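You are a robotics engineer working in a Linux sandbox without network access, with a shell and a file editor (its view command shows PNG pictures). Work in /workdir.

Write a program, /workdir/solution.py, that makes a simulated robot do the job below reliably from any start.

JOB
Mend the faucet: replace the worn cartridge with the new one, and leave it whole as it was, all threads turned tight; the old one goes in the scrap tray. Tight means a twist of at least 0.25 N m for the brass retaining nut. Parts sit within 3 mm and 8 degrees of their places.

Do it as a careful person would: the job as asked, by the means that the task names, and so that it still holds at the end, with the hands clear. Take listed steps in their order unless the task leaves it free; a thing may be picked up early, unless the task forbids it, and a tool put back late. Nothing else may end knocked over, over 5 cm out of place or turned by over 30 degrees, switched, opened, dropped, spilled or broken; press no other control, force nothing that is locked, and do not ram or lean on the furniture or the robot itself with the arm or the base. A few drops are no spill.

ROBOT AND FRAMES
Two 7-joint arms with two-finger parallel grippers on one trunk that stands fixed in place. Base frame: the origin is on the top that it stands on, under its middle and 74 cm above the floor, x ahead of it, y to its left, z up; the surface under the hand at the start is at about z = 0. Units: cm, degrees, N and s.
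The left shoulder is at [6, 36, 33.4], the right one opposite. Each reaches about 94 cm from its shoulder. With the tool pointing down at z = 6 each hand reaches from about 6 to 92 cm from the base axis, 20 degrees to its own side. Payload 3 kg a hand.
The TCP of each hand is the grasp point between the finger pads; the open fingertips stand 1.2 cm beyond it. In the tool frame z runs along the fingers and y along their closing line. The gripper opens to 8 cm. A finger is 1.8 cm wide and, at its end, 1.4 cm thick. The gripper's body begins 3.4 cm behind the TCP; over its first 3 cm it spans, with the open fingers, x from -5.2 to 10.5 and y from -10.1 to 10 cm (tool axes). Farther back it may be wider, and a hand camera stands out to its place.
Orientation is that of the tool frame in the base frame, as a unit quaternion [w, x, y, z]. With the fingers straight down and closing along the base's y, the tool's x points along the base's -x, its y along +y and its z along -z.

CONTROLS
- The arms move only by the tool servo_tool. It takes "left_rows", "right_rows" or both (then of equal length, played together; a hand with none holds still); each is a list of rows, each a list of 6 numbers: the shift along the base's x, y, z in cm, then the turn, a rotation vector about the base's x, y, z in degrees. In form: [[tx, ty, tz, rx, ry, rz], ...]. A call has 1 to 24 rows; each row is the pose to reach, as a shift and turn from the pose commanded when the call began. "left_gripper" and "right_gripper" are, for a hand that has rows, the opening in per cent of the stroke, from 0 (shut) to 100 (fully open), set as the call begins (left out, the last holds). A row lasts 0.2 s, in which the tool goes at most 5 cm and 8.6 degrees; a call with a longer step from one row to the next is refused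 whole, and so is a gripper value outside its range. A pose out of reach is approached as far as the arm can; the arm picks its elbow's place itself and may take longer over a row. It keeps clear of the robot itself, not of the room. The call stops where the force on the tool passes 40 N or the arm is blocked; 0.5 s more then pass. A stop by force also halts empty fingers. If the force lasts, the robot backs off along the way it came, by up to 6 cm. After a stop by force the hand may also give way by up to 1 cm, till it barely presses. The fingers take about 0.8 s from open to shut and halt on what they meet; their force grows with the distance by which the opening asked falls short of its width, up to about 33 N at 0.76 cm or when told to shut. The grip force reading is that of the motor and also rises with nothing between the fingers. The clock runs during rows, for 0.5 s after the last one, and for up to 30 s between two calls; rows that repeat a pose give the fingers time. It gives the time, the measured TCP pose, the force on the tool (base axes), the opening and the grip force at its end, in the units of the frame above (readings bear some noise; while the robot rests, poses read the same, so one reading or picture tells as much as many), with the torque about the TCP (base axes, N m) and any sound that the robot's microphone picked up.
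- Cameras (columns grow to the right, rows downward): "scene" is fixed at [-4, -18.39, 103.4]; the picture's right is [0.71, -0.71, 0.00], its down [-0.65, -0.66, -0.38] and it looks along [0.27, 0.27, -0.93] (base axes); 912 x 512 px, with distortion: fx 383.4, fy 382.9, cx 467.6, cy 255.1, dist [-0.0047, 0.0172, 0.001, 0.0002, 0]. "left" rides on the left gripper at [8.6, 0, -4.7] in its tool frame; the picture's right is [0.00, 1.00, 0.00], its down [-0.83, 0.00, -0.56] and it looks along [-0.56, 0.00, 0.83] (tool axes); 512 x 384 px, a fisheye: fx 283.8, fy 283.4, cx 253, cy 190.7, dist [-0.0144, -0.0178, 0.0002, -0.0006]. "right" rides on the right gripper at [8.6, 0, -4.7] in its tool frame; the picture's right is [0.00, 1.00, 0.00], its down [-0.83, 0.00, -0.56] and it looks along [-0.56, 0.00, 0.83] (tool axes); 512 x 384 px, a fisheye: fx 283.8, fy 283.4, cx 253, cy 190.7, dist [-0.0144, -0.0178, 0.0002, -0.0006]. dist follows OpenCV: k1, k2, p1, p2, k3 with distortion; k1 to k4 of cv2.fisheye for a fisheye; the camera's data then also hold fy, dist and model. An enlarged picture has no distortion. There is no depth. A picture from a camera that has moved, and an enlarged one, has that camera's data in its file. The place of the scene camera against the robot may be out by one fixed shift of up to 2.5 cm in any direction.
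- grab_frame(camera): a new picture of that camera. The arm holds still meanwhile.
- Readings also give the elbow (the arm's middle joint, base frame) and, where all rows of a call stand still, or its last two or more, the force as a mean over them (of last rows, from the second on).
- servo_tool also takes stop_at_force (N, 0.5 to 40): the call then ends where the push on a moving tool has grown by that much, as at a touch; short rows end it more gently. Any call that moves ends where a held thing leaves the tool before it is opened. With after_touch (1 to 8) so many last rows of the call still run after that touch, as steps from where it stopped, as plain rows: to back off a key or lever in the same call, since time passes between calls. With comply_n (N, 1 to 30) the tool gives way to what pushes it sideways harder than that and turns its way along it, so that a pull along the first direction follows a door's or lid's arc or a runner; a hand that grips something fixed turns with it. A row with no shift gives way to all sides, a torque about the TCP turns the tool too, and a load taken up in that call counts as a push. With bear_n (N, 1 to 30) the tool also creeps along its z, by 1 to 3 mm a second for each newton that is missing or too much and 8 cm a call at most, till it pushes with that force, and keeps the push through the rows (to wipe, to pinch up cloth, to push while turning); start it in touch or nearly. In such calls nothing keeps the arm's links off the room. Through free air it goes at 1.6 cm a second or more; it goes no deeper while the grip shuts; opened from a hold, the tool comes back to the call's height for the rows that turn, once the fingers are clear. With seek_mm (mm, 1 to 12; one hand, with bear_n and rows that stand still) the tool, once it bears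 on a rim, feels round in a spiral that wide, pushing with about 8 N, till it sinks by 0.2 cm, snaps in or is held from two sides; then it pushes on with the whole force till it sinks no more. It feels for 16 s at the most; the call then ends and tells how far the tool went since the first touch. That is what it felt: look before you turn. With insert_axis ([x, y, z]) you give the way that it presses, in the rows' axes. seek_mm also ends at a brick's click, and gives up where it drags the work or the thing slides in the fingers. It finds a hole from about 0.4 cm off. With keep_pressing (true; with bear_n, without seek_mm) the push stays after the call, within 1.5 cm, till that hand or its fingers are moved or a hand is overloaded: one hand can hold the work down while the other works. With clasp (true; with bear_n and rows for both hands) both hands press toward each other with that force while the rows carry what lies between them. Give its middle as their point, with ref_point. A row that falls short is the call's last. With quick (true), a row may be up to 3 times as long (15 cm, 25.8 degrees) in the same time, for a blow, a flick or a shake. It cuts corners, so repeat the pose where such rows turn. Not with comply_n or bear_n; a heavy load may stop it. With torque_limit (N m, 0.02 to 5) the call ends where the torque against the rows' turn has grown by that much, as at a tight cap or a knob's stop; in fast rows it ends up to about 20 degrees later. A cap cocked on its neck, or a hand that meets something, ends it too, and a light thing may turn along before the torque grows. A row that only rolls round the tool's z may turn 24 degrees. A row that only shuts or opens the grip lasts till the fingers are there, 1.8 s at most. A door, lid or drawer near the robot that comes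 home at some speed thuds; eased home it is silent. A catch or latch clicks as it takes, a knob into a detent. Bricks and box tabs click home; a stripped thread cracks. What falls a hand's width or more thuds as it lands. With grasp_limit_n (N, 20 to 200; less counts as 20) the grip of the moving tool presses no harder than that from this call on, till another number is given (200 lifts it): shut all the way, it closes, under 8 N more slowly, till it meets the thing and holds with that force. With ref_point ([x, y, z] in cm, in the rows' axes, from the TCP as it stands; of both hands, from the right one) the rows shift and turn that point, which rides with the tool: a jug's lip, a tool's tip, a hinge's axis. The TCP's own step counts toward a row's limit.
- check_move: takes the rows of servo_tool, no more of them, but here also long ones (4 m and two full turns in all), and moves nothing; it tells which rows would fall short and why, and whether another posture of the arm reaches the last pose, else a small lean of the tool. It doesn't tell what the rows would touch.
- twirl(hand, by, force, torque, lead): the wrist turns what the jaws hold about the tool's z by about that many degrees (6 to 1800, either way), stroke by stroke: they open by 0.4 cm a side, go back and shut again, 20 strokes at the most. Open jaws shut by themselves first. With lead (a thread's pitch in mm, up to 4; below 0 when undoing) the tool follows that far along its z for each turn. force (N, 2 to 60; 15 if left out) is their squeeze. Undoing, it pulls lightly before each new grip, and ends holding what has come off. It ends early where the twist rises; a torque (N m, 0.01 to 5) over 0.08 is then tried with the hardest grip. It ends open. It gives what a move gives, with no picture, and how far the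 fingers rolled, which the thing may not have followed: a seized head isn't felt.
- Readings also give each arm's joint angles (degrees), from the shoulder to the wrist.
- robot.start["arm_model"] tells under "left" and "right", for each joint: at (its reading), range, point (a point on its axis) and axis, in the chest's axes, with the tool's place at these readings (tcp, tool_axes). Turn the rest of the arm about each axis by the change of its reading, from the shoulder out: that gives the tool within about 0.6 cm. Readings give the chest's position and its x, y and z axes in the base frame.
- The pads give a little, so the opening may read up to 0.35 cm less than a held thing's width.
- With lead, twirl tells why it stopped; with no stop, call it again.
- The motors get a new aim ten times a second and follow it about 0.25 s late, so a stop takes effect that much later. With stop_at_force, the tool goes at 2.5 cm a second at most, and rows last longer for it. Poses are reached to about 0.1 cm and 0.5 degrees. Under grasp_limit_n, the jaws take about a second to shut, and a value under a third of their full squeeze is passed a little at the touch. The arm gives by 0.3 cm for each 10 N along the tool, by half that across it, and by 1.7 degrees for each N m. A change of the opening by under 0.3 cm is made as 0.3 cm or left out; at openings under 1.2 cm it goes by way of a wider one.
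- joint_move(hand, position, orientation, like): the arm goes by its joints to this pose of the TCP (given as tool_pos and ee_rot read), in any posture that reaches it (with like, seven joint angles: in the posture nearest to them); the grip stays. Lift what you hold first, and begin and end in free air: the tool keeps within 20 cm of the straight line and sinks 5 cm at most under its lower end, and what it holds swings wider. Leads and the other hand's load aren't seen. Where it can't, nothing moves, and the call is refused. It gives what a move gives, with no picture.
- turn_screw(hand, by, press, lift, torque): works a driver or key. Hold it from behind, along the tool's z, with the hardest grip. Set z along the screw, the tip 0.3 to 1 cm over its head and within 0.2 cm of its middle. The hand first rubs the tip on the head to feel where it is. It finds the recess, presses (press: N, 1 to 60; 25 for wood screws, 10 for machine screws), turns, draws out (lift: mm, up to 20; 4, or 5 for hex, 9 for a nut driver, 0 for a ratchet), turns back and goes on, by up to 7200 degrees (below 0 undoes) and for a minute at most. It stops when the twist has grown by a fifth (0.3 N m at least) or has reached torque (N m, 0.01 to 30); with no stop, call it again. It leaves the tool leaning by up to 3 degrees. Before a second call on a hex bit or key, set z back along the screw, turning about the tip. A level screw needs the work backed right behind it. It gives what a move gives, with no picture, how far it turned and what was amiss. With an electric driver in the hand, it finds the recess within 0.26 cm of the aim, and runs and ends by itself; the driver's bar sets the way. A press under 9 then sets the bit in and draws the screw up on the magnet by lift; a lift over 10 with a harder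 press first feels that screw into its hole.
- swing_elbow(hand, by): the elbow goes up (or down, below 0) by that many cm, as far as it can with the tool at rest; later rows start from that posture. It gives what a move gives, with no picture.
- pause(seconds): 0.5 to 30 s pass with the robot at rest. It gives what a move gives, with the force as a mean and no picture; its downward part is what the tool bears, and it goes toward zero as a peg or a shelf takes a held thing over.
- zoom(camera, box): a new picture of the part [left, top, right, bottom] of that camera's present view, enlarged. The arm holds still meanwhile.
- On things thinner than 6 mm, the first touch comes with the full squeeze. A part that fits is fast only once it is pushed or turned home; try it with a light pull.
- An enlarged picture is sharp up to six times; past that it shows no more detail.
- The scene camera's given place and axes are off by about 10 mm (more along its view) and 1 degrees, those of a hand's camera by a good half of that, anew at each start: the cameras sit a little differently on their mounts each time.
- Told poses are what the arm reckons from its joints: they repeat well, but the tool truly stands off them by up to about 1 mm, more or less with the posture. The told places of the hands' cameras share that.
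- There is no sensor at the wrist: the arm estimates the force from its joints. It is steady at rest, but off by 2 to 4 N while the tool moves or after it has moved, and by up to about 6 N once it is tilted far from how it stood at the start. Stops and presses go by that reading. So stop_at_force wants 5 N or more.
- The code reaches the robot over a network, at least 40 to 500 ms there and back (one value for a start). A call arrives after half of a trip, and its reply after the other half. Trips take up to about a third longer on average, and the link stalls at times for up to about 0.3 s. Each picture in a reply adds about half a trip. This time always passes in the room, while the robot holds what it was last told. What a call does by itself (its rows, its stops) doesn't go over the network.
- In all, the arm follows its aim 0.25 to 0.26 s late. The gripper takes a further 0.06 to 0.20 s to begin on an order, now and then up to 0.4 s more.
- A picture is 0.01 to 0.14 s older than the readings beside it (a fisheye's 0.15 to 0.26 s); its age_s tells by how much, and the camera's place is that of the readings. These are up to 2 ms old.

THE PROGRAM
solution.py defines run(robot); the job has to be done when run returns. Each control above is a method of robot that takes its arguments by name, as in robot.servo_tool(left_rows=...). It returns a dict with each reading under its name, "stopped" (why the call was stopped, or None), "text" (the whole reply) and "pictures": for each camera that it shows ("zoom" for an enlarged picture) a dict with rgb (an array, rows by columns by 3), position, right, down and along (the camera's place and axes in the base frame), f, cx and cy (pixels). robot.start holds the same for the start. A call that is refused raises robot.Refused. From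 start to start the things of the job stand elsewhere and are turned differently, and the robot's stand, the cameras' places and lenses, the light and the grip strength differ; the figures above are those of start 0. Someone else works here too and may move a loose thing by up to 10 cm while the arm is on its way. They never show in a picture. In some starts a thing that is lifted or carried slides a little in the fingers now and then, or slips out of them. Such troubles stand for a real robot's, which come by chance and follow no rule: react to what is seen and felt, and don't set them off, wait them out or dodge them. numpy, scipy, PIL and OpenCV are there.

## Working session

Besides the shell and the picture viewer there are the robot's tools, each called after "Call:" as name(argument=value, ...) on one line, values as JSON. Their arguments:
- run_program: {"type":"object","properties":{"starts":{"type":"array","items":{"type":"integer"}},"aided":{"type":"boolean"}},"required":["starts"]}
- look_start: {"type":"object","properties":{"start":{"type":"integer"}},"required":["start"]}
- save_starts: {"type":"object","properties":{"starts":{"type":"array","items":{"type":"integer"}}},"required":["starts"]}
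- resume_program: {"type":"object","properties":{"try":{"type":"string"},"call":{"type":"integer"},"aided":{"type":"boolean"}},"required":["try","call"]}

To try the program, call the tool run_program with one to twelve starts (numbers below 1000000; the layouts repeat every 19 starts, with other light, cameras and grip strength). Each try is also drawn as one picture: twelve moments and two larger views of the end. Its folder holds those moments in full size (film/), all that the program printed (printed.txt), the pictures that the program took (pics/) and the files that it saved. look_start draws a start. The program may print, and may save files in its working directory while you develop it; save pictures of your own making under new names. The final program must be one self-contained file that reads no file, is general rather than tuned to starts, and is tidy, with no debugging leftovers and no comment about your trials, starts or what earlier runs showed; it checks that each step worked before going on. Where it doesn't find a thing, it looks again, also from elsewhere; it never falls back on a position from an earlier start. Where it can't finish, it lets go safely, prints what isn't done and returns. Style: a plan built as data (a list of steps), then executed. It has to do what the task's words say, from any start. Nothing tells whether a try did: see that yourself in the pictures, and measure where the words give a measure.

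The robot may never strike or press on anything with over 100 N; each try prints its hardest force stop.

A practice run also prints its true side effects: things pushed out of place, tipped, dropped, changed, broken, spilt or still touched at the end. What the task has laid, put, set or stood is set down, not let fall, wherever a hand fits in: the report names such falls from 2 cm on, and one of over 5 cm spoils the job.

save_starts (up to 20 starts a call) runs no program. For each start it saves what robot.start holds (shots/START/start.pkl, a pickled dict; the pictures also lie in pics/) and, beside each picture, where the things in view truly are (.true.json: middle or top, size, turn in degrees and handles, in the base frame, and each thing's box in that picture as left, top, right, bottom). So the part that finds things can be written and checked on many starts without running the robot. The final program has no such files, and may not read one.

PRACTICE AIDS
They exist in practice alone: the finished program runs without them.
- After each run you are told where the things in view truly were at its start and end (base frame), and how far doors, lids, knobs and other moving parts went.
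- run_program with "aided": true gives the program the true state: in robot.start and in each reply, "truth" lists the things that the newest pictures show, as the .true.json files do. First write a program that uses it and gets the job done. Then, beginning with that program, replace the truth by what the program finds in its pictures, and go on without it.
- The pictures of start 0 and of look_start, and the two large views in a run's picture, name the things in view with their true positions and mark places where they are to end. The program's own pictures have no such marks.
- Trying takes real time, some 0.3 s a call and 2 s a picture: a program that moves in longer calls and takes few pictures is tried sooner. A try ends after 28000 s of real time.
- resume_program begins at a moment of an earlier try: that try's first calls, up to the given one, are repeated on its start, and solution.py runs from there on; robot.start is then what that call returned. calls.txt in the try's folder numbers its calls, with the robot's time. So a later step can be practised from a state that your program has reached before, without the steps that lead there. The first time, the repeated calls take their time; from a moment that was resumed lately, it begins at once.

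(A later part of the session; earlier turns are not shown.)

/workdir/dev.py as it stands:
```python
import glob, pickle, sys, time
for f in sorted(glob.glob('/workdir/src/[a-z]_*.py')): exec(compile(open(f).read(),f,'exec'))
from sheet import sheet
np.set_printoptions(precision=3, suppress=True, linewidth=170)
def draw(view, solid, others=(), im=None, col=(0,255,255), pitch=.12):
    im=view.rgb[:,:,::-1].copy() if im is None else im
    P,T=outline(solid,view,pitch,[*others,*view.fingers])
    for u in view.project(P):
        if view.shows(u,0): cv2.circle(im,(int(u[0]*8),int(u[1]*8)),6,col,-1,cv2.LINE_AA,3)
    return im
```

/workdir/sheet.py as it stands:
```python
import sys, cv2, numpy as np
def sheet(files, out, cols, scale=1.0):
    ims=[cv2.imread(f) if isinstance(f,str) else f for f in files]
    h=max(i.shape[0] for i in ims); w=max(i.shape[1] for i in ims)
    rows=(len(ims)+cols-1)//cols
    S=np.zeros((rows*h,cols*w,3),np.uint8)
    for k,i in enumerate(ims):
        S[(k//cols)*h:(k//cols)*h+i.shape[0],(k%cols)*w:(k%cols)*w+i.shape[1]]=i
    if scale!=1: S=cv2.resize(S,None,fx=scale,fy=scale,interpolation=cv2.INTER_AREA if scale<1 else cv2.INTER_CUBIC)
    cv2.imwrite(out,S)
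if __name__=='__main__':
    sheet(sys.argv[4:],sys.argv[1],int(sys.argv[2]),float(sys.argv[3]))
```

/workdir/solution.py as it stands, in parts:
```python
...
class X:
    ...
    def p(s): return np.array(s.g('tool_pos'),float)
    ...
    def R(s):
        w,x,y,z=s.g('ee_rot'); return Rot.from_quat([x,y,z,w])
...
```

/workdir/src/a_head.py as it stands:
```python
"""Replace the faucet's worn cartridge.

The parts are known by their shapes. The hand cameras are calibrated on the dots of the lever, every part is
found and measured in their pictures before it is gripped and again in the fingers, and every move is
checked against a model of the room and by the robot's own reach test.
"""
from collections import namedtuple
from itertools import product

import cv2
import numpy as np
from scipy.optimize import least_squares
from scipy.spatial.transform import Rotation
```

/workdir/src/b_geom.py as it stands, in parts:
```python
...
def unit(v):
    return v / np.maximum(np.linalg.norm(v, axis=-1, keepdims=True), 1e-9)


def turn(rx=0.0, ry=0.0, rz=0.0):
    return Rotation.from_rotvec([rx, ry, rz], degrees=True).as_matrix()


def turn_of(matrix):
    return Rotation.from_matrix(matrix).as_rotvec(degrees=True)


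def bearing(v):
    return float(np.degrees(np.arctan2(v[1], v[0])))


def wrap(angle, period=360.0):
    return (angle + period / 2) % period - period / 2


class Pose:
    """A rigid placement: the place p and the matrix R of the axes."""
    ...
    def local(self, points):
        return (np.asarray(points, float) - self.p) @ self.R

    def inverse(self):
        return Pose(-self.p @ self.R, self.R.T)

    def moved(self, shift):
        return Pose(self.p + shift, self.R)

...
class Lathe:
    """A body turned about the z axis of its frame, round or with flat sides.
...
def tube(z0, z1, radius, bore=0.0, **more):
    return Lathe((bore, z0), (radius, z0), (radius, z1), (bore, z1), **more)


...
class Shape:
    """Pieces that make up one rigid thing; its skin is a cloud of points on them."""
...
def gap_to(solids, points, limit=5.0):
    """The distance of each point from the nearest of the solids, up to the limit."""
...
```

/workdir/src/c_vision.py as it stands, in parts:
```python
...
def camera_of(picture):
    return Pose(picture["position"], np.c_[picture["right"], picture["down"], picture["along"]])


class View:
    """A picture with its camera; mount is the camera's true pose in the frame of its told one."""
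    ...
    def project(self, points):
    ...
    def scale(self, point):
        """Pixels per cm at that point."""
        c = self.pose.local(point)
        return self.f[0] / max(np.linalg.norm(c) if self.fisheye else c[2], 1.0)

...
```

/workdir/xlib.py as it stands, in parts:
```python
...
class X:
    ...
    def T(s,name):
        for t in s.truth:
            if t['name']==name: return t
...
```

View /workdir/v/a.png

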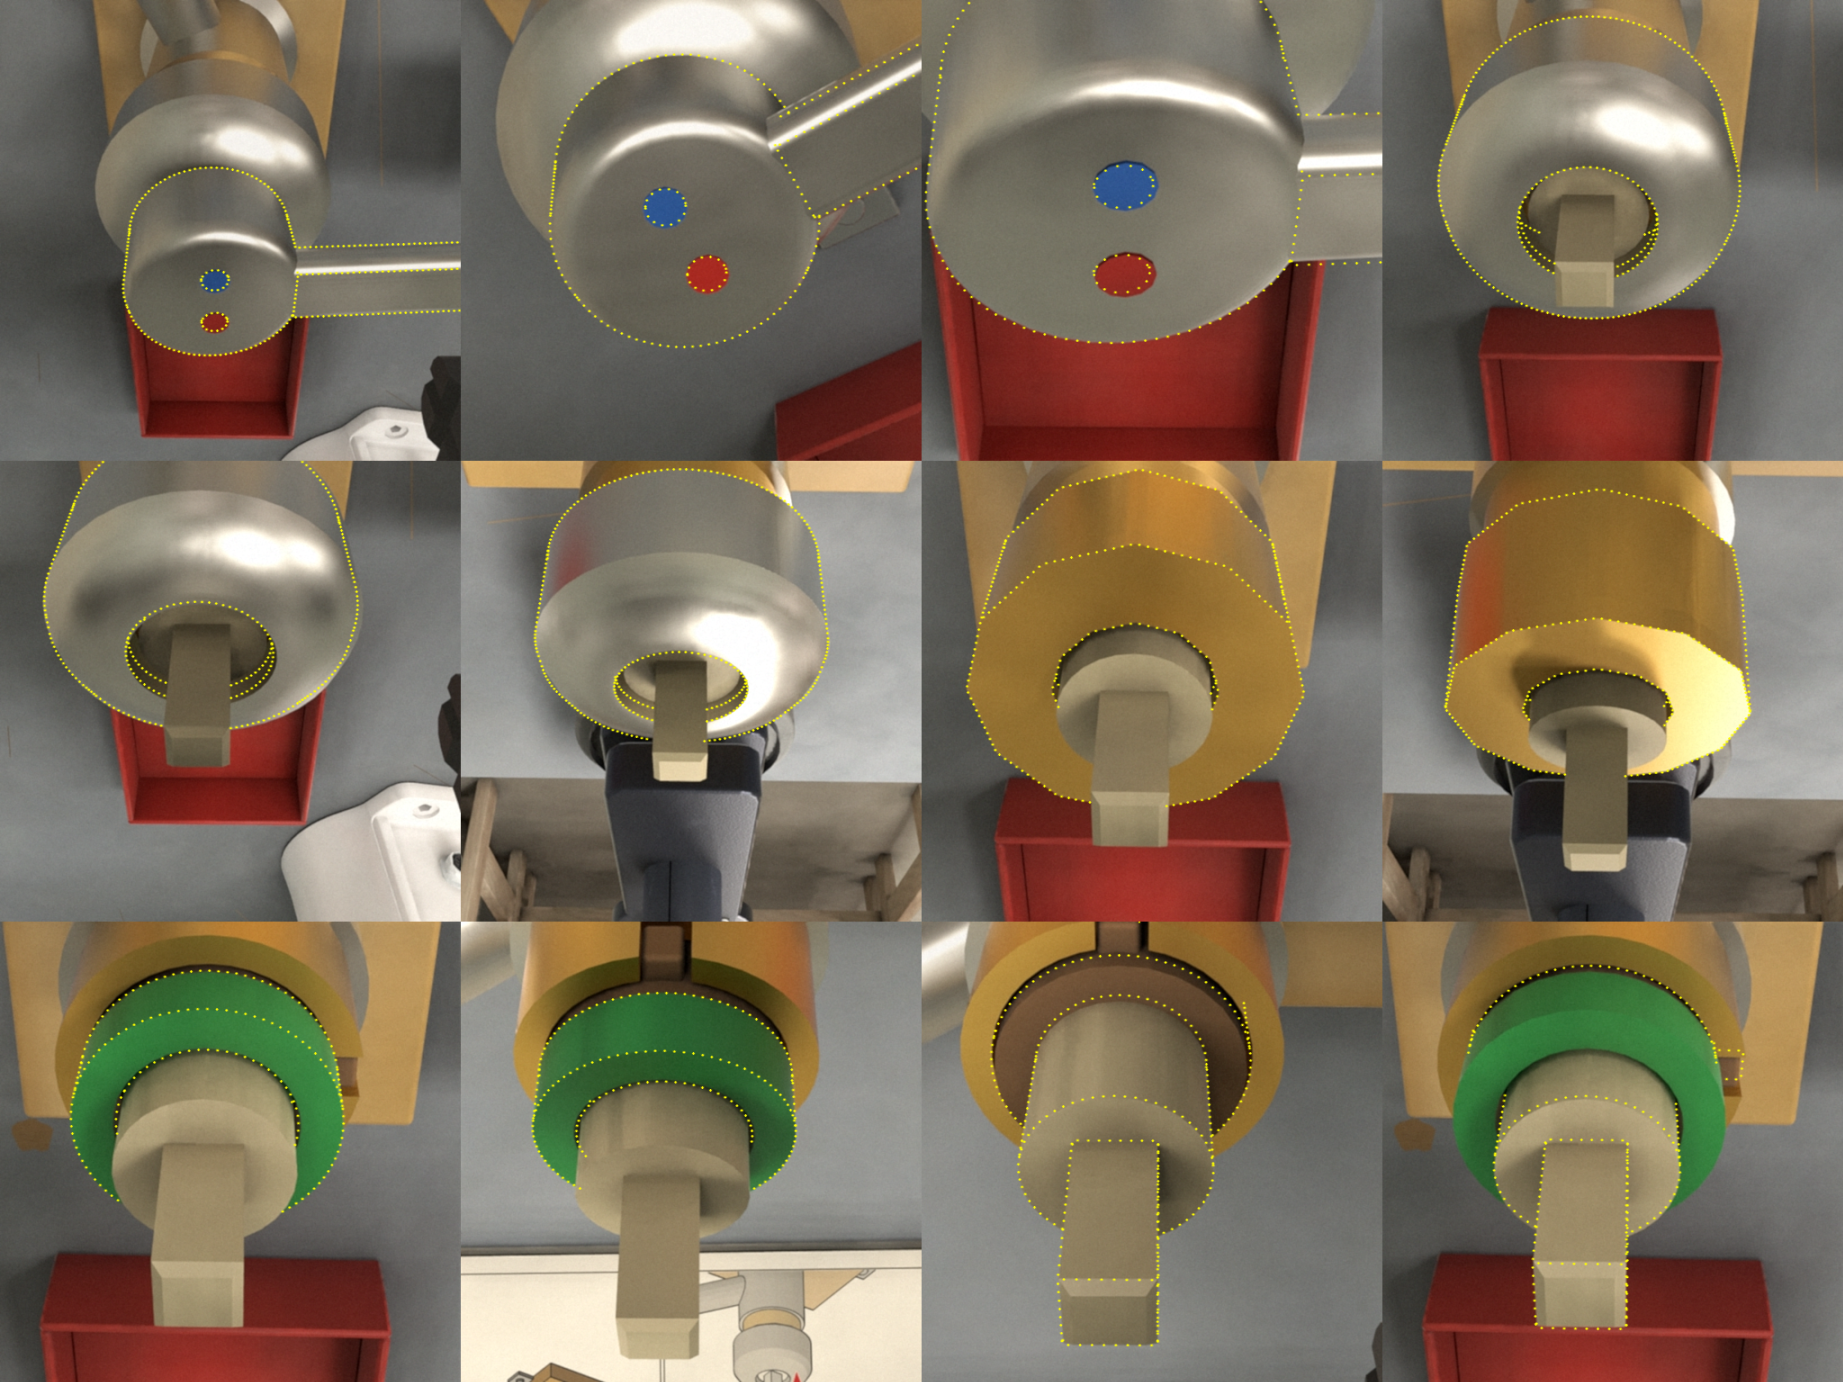

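```bash
cd /workdir && cat > src/d_things.py <<'EOF'


# ---------------------------------------------------------------- the things
# A part's frame has its origin in the middle of its underside and, once it is seated, the faucet's axes.

RED, BLUE, GREEN = (0.83, -0.11), (-0.29, 0.31), (-0.59, -0.53)
BRASS, BROWN, WOOD = (0.24, -0.55), (0.26, -0.3), (0.18, -0.33)

LEVER = Shape(Lathe((0, 0), (1.9, 0), (1.9, 1.85), (1.82, 2.08), (1.6, 2.2), (0, 2.2)),
              Box((-8.4, -0.62, 1.3), (-1.7, 0.62, 2.15)),
              *(tube(2.1, 2.21, 0.275, frame=Pose((0, y, 0))) for y in (-0.6, 0.6)))
DOME = Shape(Lathe((2.75, 0), (3.0, 0), (3.0, 2.17), (2.85, 2.55), (2.5, 2.9), (2.0, 3.1), (1.33, 3.1), (1.33, 2.8),
                   (2.0, 2.8), (2.75, 2.2)))
NUT = Shape(Lathe((2.3, 0), (2.63, 0), (2.63, 2.5), (1.3, 2.5), (1.3, 2.1), (2.3, 2.1), sides=12))
RING = Shape(tube(0, 1.0, 1.82, 1.22))
TAB = Box((-2.15, -0.25, 1.75), (-1.6, 0.25, 2.3))
CARTRIDGE = Shape(tube(0, 2.6, 1.76), tube(2.6, 4.7, 1.16), Box((-0.5, -0.5, 4.7), (0.5, 0.5, 6.8)), TAB)
BLOCK = Box((-4.75, -7.5, 0), (4.75, 7.5, 2))
FAUCET = Shape(BLOCK, tube(2, 2.4, 3.4), tube(2.4, 8.3, 2.5), rod(vec(0, 0, 6.5), vec(8.1, -20.1, 10.7), 1.1),
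               Box((-1, -9.5, 0), (1, 9.5, 0.4)))
BARREL = Shape(tube(8.3, 10.9, 2.25, 1.82), Box((-2.23, -0.35, 10.2), (-1.8, 0.35, 10.9)))
TRAY_FLOOR = Box((-5, -6, 0), (5, 6, 0.4))
TRAY = Shape(TRAY_FLOOR, *(Box((5 * s, -6, 0), (4.7 * s, 6, 3)) for s in (-1, 1)),
             *(Box((-5, 6 * s, 0), (5, 5.7 * s, 3)) for s in (-1, 1)))
LEAFLET = Shape(*(Box((0, -21, 0), (-0.1 * s, 21, 28.2), Pose((9.65 * s, 0, 0), turn(ry=-20 * s))) for s in (-1, 1)),
                pitch=3)
DOTS_HEIGHT, DOTS_APART, DOT_AREA = 16.1, 1.2, 0.24
THREAD_PITCH_MM = 1.5

UPRIGHT, ON_SIDE, UPSIDE_DOWN = turn(), turn(rx=90), turn(rx=180)

# z: the TCP's height on the upright part; middle: where to hold it otherwise; flats: the turns that the
# fingers may have about it, if it isn't round there.
Grip = namedtuple("Grip", "z middle width flats")
STEM, NECK = Grip(6.0, 5.9, 1.0, (0, 90, 180, 270)), Grip(4.0, 3.7, 2.3, None)

# repeat: the turn after which it looks the same (0: round); ways: how it can lie; seat: its height in the faucet;
# mouth: the height at which it meets the close fit; guide: the thing that it is lined up with.
Kind = namedtuple("Kind", "shape colour repeat ways seat mouth guide grips", defaults=(None,) * 4)
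KINDS = {
    "lever": Kind(LEVER, None, 360, (UPRIGHT, UPSIDE_DOWN, ON_SIDE, ON_SIDE.T), 13.9, 15.3, "new cartridge",
                  [Grip(1.4, 0.9, 3.8, (180, 210, 150, 0, 30, 330))]),
    "dome": Kind(DOME, None, 0, (UPRIGHT, UPSIDE_DOWN, ON_SIDE), 10.4, 12.5, "nut", [Grip(1.75, 1.1, 5.95, None)]),
    "nut": Kind(NUT, BRASS, 30, (UPRIGHT, UPSIDE_DOWN, ON_SIDE @ turn(rz=15)), 10.0, 11.2, "barrel",
                [Grip(2.0, 1.2, 5.15, range(15, 360, 30))]),
    "ring": Kind(RING, GREEN, 0, (UPRIGHT, ON_SIDE), 11.1, 13.2, "new cartridge", [Grip(1.42, 0.5, 3.6, None)]),
    "worn cartridge": Kind(CARTRIDGE, BROWN, 360, (UPRIGHT, turn(ry=90)), 8.5, 10.9, "barrel", [STEM, NECK]),
    "new cartridge": Kind(CARTRIDGE, BLUE, 360, (UPRIGHT, turn(ry=90)), 8.5, 10.9, "barrel", [STEM, NECK]),
    "faucet": Kind(FAUCET, WOOD, 360, (UPRIGHT,)),
    "barrel": Kind(BARREL, BRASS, 360, (UPRIGHT,)),
    "tray": Kind(TRAY, RED, 180, (UPRIGHT,)),
    "leaflet": Kind(LEAFLET, None, 180, (UPRIGHT,)),
}
STACK = ("worn cartridge", "ring", "nut", "dome", "lever")


def middle_of(shape):
    return (shape.low + shape.high) / 2 * UP


def resting(shape, R):
    """The shape turned by R, with its middle over the origin and its lowest point at height 0."""
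    return Pose(-R @ middle_of(shape) * [1, 1, 0] - UP * (shape.skin @ R[2]).min(), R)


def rests(kind, way, step):
    """The poses of a thing that lies that way, turned in steps that move its ends by about the given one."""
    pose = resting(kind.shape, way)
    period = kind.repeat if abs(way[2, 2]) > 0.5 else 360
    radius = np.linalg.norm(pose(kind.shape.skin)[:, :2], axis=1).max()
    count = max(1, int(np.ceil(np.radians(period) * radius / (3 * step))))
    return [Pose(R=turn(rz=period * k / count)) * pose for k in range(count)]


class Room:
    """What stands on the bench, as far as it is known, and the robot's own fixed parts."""

    def __init__(self, head):
        foot = Shape(tube(0, 7, 4.5), Box((-13, -2.8, 6.5), (7.4, 2.8, 9.2)), pitch=3)
        pole = Shape(rod(vec(0, 0, 9), vec(*head), 2.0), pitch=3)
        base = Shape(Box((-15, -9, 0), (7.2, 9, 2.5)), tube(0, 40, 7), pitch=3)
        walls = Shape(Box((66, -70, 0), (76, 62, 70)), Box((-20, 52, 0), (76, 62, 70)), pitch=50)
        self.fixed = [Solid(shape, Pose()) for shape in (foot, pole, walls)]
        self.fixed += [Solid(base, Pose((6, y, 0))) for y in (-36, 36)]
        self.poses = {}

    def solid(self, name):
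        return Solid(KINDS[name].shape, self.poses[name])

    def solids(self, *without):
        return self.fixed + [self.solid(name) for name in self.poses if name not in without]

    def middle(self, name):
        return self.poses[name](middle_of(KINDS[name].shape))

    def clearance(self, points, *without):
        return gap_to(self.solids(*without), points, 2.5).min()

    def ground(self, places):
        """The height of what a part would lie on at each place."""
        heights = np.zeros(len(places))
        for name, slab in (("faucet", BLOCK), ("tray", TRAY_FLOOR)):
            if name in self.poses:
                over = slab.gap(self.poses[name].local(places) * [1, 1, 0] + 0.2 * UP) < 0
                heights[over] = 2 * slab.half[2]
        return heights

    def seat(self, name):
        return self.poses["faucet"].moved(KINDS[name].seat * UP)

    def on_faucet(self, name):
        offset = self.middle(name) - self.poses["faucet"].p
        return np.hypot(*offset[:2]) < 2.5 and offset[2] > 8

    def in_tray(self, name):
        points = self.poses["tray"].local(self.poses[name](KINDS[name].shape.skin))
        return (abs(points[:, :2]) < TRAY_FLOOR.half[:2] + 0.3).all() and points[:, 2].min() < 1.2
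EOF
cat > src/e_arm.py <<'EOF'


# ---------------------------------------------------------------- the arms

DOWN = turn(ry=180)
HIGH = 38.0
HAND = Shape(Box((-1.9, -10.1, -5.5), (1.9, 10.1, -3.5)), Box((-3.0, -10.3, -10.4), (3.0, 10.3, -5.5)),
             Box((7.6, -1.4, -7.8), (10.7, 1.4, -4.2)), Box((3, -0.6, -9.8), (8, 0.6, -6)),
             Box((-5.2, -1.8, -8.8), (-3, 1.8, -4.7)), pitch=1.0)
WRIST = Shape(tube(-28, -10.4, 5.2), tube(-15.5, -11.5, 9), pitch=2.5)
FOREARM = Shape(Lathe((0, -7.5), (5.3, -5.3), (7.5, 0), (7.5, 14), (0, 14)), pitch=2.5)


class Setback(Exception):
    """Something didn't go as it should; the step may be tried again."""


@lru_cache(maxsize=None)
def fingers(width):
    return Shape(*(box for s in (-1, 1) for box in (
        Box((-0.9, s * width / 2, -0.8), (0.9, s * (width / 2 + 1.4), 1.2)),
        Box((-1.1, s * (width / 2 + 0.8), -3.5), (1.1, s * (width / 2 + 2.6), -0.8)))))


def tilt_between(a, b):
    """The shortest turn from the direction a to the direction b, as a rotation vector."""
    return unit(np.cross(a, b)) * np.degrees(np.arccos(np.clip(a @ b, -1, 1)))


def dense(way, step, degrees=8.0):
    """The poses after the way's first one, on straight lines through its others, in steps no longer than given."""
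    poses = []
    for a, b in zip(way, way[1:]):
        shift, swing = b.p - a.p, turn_of(b.R @ a.R.T)
        count = max(1, int(np.ceil(max(np.linalg.norm(shift) / step, np.linalg.norm(swing) / degrees))))
        poses += [Pose(a.p + share * shift, turn(*(share * swing)) @ a.R) for share in np.arange(1, count + 1) / count]
    return poses


class Arm:
    """One arm with its gripper and camera. It keeps its pose, and the pose of what it holds in the tool frame."""

    def __init__(self, robot, side):
        self.robot, self.side = robot, side
        self.sign = 1 if side == "right" else -1
        self.shoulder = vec(6, -36 * self.sign, 33.4)
        self.rest = Pose((46, -38 * self.sign, HIGH + 2), turn(rz=45 * self.sign) @ DOWN)
        self.wide = View(robot.start["pictures"][side])
        self.mount, self.grey, self.lenses = Pose(), (0, 0), []
        self.held = self.grasp = self.gripped = self.exit = None
        self.read(robot.start)
        self.pose = self.measured
        self.place_lens(self.wide.told)

    def read(self, reply):
        self.reply = reply
        self.width = reply[self.side + "_width"]
        w, x, y, z = reply[self.side + "_ee_rot"]
        self.measured = Pose(reply[self.side + "_tool_pos"], Rotation.from_quat([x, y, z, w]).as_matrix())

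    def place_lens(self, told):
        """Average the camera's told place on the tool; from it, a picture tells the tool's pose without noise."""
        self.lenses.append(self.measured.inverse() * told)
        self.lens = Pose(np.mean([lens.p for lens in self.lenses], axis=0),
                         Rotation.from_matrix([lens.R for lens in self.lenses]).mean().as_matrix())

    def look(self, point=None, radius=None):
        """A picture; with a point, an enlarged one of what lies within the radius about it."""
        if point is None:
            picture = self.robot.grab_frame(camera=self.side)["pictures"][self.side]
        else:
            self.wide.pose = self.pose * self.lens * self.mount
            half = np.clip(radius * self.wide.scale(point), 43, 180)
            centre = np.clip(self.wide.project(point), half, self.wide.size - 1 - half)
            box = np.r_[centre - half, centre + half].tolist()
            picture = self.robot.zoom(camera=self.side, box=box)["pictures"]["zoom"]
        self.place_lens(camera_of(picture))
        self.pose = camera_of(picture) * self.lens.inverse()
        own = [Solid(fingers(round(self.width, 1)), self.pose), Solid(Shape(HAND.pieces[0], pitch=9), self.pose)]
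        return View(picture, self.mount, self.grey, own + ([self.load()] if self.held else []))

    def load(self):
        return Solid(KINDS[self.held].shape, self.pose * self.grasp)

    def holds(self):
        return self.held is not None and self.width > self.gripped - 0.5

    def wrist(self, pose):
        """Where the wrist's middle lies with the tool at that pose."""
        axis = pose.R[:, 2]
        flange = pose.p - 20.7 * axis
        out = flange - self.shoulder
        return flange - 8.8 * unit(out - axis * (out @ axis))

    def posture(self, pose, near=-44.0):
        """The pose as bearing and distance from the shoulder, height, turn of the last joint, and the tool's lean."""
        lean = tilt_between(-UP, pose.R[:, 2])
        heading = bearing(pose.p - self.shoulder)
        roll = self.sign * (heading - Pose(R=turn(*-lean) @ pose.R @ DOWN).yaw)
        return vec(heading, np.hypot(*(pose.p - self.shoulder)[:2]), pose.p[2], near + wrap(roll - near), *lean)

    def pose_of(self, posture):
        heading, distance, height, roll, *lean = posture
        place = self.shoulder * [1, 1, 0] + turn(rz=heading) @ vec(distance, 0, height)
        return Pose(place, turn(*lean) @ turn(rz=heading - self.sign * roll) @ DOWN)

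    def arc(self, a, b):
        """Poses from a to b that swing round the shoulder and keep the last joint within its range."""
        first, last = self.posture(a), self.posture(b)
        if np.linalg.norm(a.p[:2] - self.pose.p[:2]) < 1 and np.linalg.norm(turn_of(a.R @ self.pose.R.T)) < 5:
            first = self.posture(a, self.reply[self.side + "_joint angles"][6])
        count = 1 + int(np.max(abs(last - first) / [25, 99, 99, 75, 35, 35, 35]))
        return [self.pose_of(posture) for posture in np.linspace(first, last, count + 1)]

    def strain(self, pose):
        """How awkward the pose is for the arm: 0 if it is easy, infinite if it is plainly out of reach."""
        stretch, twist = np.linalg.norm(self.wrist(pose) - self.shoulder), abs(self.posture(pose)[3] + 44)
        if not 21.8 < stretch < 71 or twist > 158:
            return np.inf
        return 0.8 * max(0, 26 - stretch) + max(0, twist - 110) / 20

    def body(self, poses, width, load=None):
        """Points on the hand, the wrist and the load, which is a solid in the tool frame, at all of the poses."""
        cloud = [fingers(round(width, 1)).skin, HAND.skin, WRIST.skin] + ([load.pose(load.shape.skin)] if load else [])
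        cloud = np.concatenate(cloud)
        return np.concatenate([points for pose in poses for points in (pose(cloud), FOREARM.skin + self.wrist(pose))])

    def rows(self, poses):
        rows, swing = [], np.zeros(3)
        for pose in poses:
            short = turn_of(pose.R @ self.pose.R.T)
            long = short - 360 * unit(short)
            swing = short if np.linalg.norm(short - swing) <= np.linalg.norm(long - swing) else long
            rows.append(np.r_[pose.p - self.pose.p, swing].tolist())
        return {self.side + "_rows": rows}

    def reaches(self, way):
        try:
            return "every row is in reach" in self.robot.check_move(**self.rows(way))["text"]
        except self.robot.Refused:
            return False

    def order(self, control, **arguments):
        """Call one of the robot's controls and take the pose from its readings."""
        try:
            self.read(control(**arguments))
        except self.robot.Refused as refusal:
            raise Setback(f"the robot refused: {refusal}") from refusal
        self.pose = self.measured
        if self.held and not self.holds():
            raise Setback(f"the {self.held} slipped out of the fingers")
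        return self.reply

    def move(self, way, step=2.0, touch=None):
        """Follow the way. With touch (N), stop at a contact, and tell whether there was one."""
        poses = dense([self.pose, *way, way[-1]], step)
        guard = {"stop_at_force": touch} if touch else {}
        for first in range(0, len(poses), 22):
            rows = poses[first:first + 22]
            stopped = self.order(self.robot.servo_tool, **self.rows(rows), **guard)["stopped"]
            if stopped and touch:
                return True
            miss = self.measured.inverse() * rows[-1]
            if stopped or np.linalg.norm(miss.p) > 1.0 or np.linalg.norm(turn_of(miss.R)) > 4:
                raise Setback(f"the {self.side} arm fell short: {stopped or 'out of reach'}")
            self.pose = rows[-1]
        return False

    def open(self, width):
        """Set the opening; 0 shuts the fingers on what lies between them."""
        pose = self.pose
        self.order(self.robot.servo_tool, **self.rows([pose]), **{self.side + "_gripper": min(100.0, width * 12.5)})
        self.pose = pose

    def press(self, force, seek=None):
        """Push down with that force; with seek (mm), feel round for the hole first."""
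        options = {"seek_mm": seek, "insert_axis": [0, 0, -1]} if seek else {}
        return self.order(self.robot.servo_tool, **self.rows([self.pose] * 8), bear_n=force, **options)
EOF
sed -i 's/^from itertools import product/from functools import lru_cache\nfrom itertools import islice, product/' src/a_head.py
cat > t1.py <<'EOF'
from dev import *
S=[]
room=Room((-7.8,-.9,85.8)); room.poses={'faucet':Pose((22.5,-5,0)),'tray':Pose((22.5,15,0)),'leaflet':Pose((49.7,-.4,0),turn(rz=-3))}
for n in ('013_start2/m0','013_start2/m1','013_start2/m2','014_start2/h0'):
    v=View(pickle.load(open(f'runs/{n}.pkl','rb'))['pic']); im=None
    for s in room.solids()[3:]: im=draw(v,s,im=im,pitch=.6)
    S.append(im)
sheet(S,'v/a.png',2,1.5)
EOF
python3 t1.py; grep -h "check_move\|reach" runs/012_start16/printed.txt | head -8 | cut -c1-600; cat runs/012_start16/solution.py | tail -16
```

```text
0 left hand would fall short: row 1, 2, 3 (row 1: the arm would meet the other arm; short by 10.5 cm and 51.0 degrees; no clear posture reaches the last pose from here)
-90 left hand would fall short: row 1, 2, 3 (row 1: the arm would meet the other arm; short by 6.2 cm and 0.0 degrees; no clear posture reaches the last pose from here; it does with the tool turned by [-30.0, 0.0, 0.0] degrees about the base axes)
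-180 left hand would fall short: row 1, 2, 3 (row 1: the arm would meet the other arm; short by 5.4 cm and 27.0 degrees; no clear posture reaches the last pose from here)
-260 left hand would fall short: row 1, 2, 3 (row 1: the arm would meet the other arm; short by 7.7 cm and 71.0 degrees; no clear posture reaches the last pose from here)
0 left hand would fall short: row 1, 2, 3 (row 1: the arm would meet the robot's body; short by 10.6 cm and 51.0 degrees; no clear posture reaches the last pose from here)
-90 left hand would fall short: row 1, 2, 3 (row 1: the arm would meet the robot's body; short by 7.0 cm and 0.0 degrees; no clear posture reaches the last pose from here; it does with the tool turned by [-30.0, 0.0, 0.0] degrees about the base axes)
-180 left hand would fall short: row 1, 2, 3 (row 1: the arm would meet the other arm; short by 5.5 cm and 27.0 degrees; no clear posture reaches the last pose from here)
-260 left hand would fall short: row 1, 2, 3 (row 1: the arm would meet the other arm; short by 7.8 cm and 71.0 degrees; no clear posture reaches the last pose from here)
    def tell(s,*names):
        for t in s.truth:
            if (not names and t['name'] not in('leaflet','scrap tray')) or t['name'] in names: print('    ',*[v for k,v in t.items()])
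    def twirl(s,**kw):
        r=s.take(s.r.twirl(hand=s.h,**kw),'twirl'); print('   |',[l for l in r['text'].split('\n') if not l.startswith(('left','right_','chest','time'))]); s.sync(); return r
def run(robot):
    x=X(robot,'left'); C=np.array(x.T('cartridge')['centre']); F=np.array(x.T('trim dome')['centre'])
    xr=X(robot); xr.z(38); xr.go([50,-42,38])
    x.z(38); x.go([34,0,38],-60); x.go([24,-10,30],-90,tag='stage'); print(x.g('joint angles'),x.g('elbow'))
    for sw in (0,1):
        for yaw in (0,-90,-180,-260):
            r=robot.check_move(left_rows=[[float(v) for v in [*(np.array([C[0],C[1],z])-x.cp),0,0,yaw-x.cy]] for z in (25,12,4)])
            print(yaw,r['text'][:330].replace('\n',' | '))
        if sw==0:
            r=robot.swing_elbow(hand='left',by=-8); x.take(r,'swing'); print(x.g('joint angles'),x.g('elbow')); x.sync()
    x.pic('s','scene')
```

View /workdir/v/a.png

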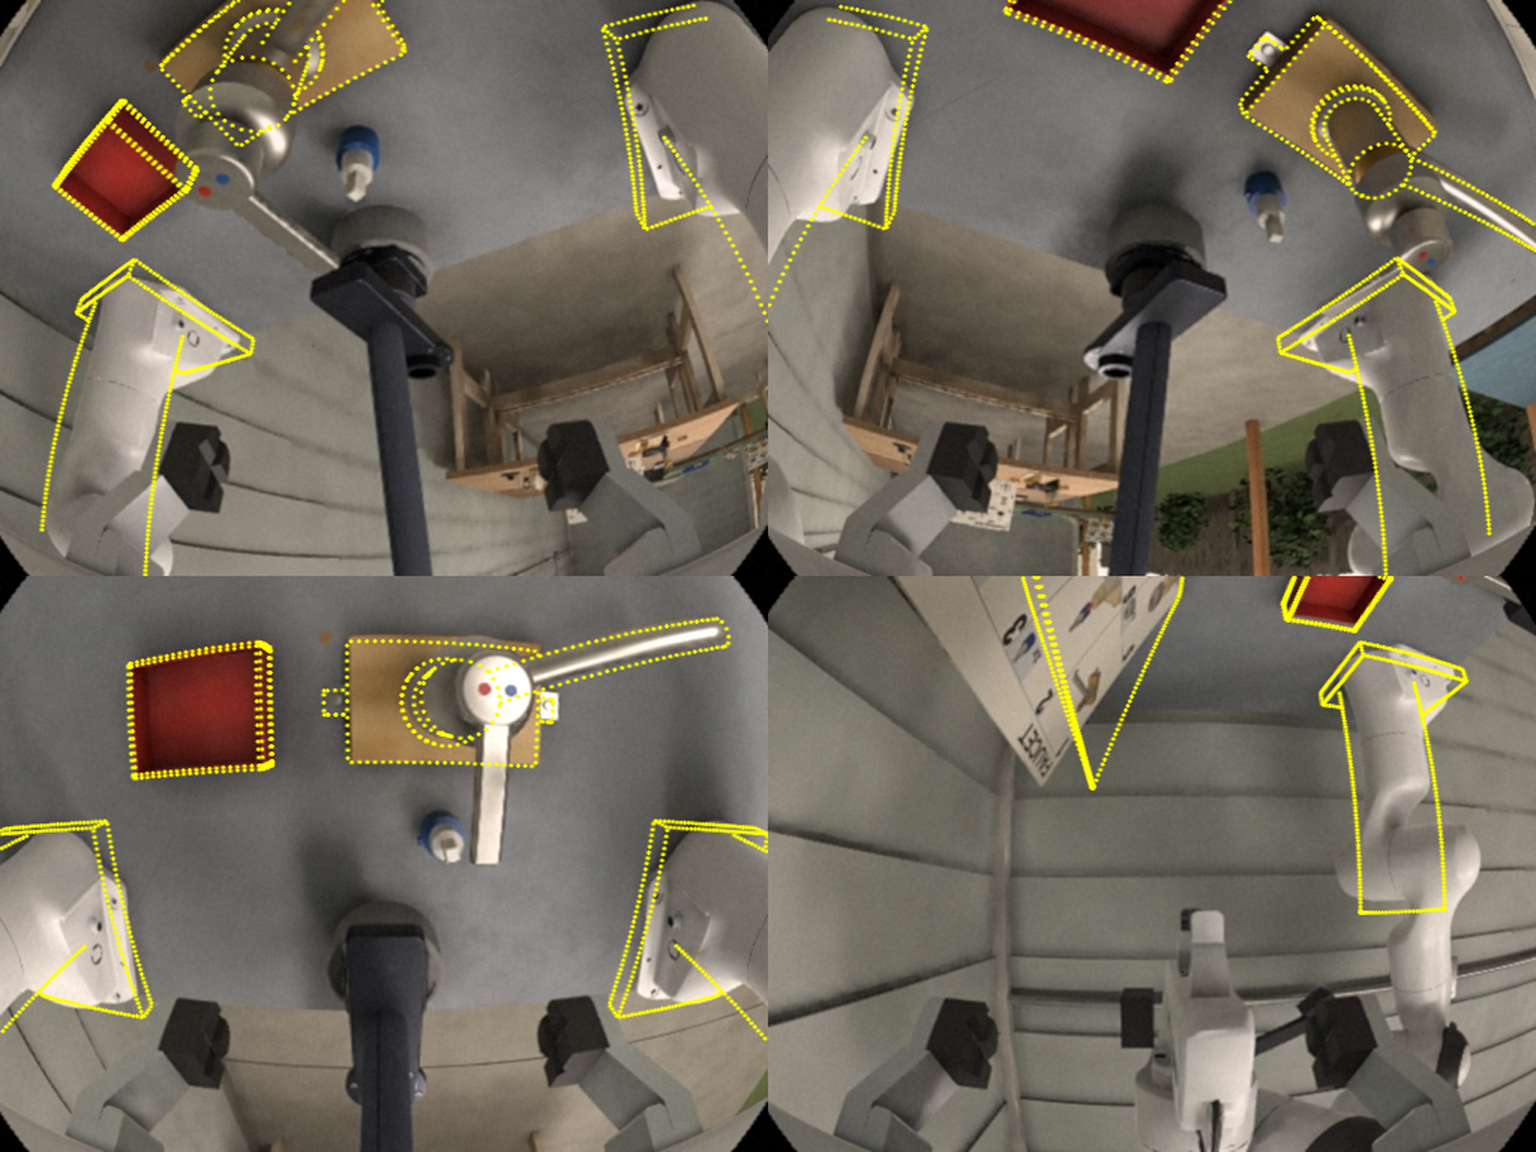

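```bash
cd /workdir && cat > t1.py <<'EOF'
from dev import *
import json
S=[]
for k in (0,1,2,9,13,6):
    st=pickle.load(open(f'shots/{k}/start.pkl','rb')); T=[t for t in json.load(open(f'shots/{k}/pics/000_scene.true.json'))['things'] if t['name']=='leaflet']
    print(k,T)
    v=View(st['pictures']['scene']); P=Pose(vec(*T[0]['centre'])*[1,1,0],turn(rz=T[0]['yaw']+90))
    im=draw(v,Solid(LEAFLET,P),pitch=1.5); im=draw(v,Solid(Shape(Box((-9.65,-21,0),(9.65,21,26.5))),P),im=im,col=(255,0,255),pitch=2)
    b=T[0]['box']; c=np.clip([(b[0]+b[2])//2,(b[1]+b[3])//2],[150,150],[im.shape[1]-150,im.shape[0]-150]); S.append(im[c[1]-150:c[1]+150,c[0]-150:c[0]+150])
sheet(S,'v/a.png',3,2)
EOF
python3 t1.py
```

```text
0 [{'name': 'leaflet', 'centre': [52.1, 20.3, 13.3], 'size': [42.0, 19.3, 26.5], 'yaw': -85.0, 'tilt': 0, 'foot_top_z': [0.0, 26.5], 'box': [439, 63, 604, 233]}]
1 [{'name': 'leaflet', 'centre': [44.9, 1.7, 13.3], 'size': [42.0, 19.3, 26.5], 'yaw': -100.0, 'tilt': 0, 'foot_top_z': [0.0, 26.5], 'box': [381, 114, 601, 278]}]
2 [{'name': 'leaflet', 'centre': [49.7, -0.4, 13.3], 'size': [42.0, 19.3, 26.5], 'yaw': -93.0, 'tilt': 0, 'foot_top_z': [0.0, 26.5], 'box': [343, 133, 521, 250]}]
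9 [{'name': 'leaflet', 'centre': [47.3, 18.6, 13.3], 'size': [42.0, 19.3, 26.5], 'yaw': -96.0, 'tilt': 0, 'foot_top_z': [0.0, 26.5], 'box': [399, 81, 573, 276]}]
13 [{'name': 'leaflet', 'centre': [46.4, 12.3, 13.3], 'size': [42.0, 19.3, 26.5], 'yaw': -106.0, 'tilt': 0, 'foot_top_z': [0.0, 26.5], 'box': [291, 138, 503, 261]}]
6 [{'name': 'leaflet', 'centre': [46.7, 14.4, 13.3], 'size': [42.0, 19.3, 26.5], 'yaw': -105.0, 'tilt': 0, 'foot_top_z': [0.0, 26.5], 'box': [270, 59, 497, 201]}]
```

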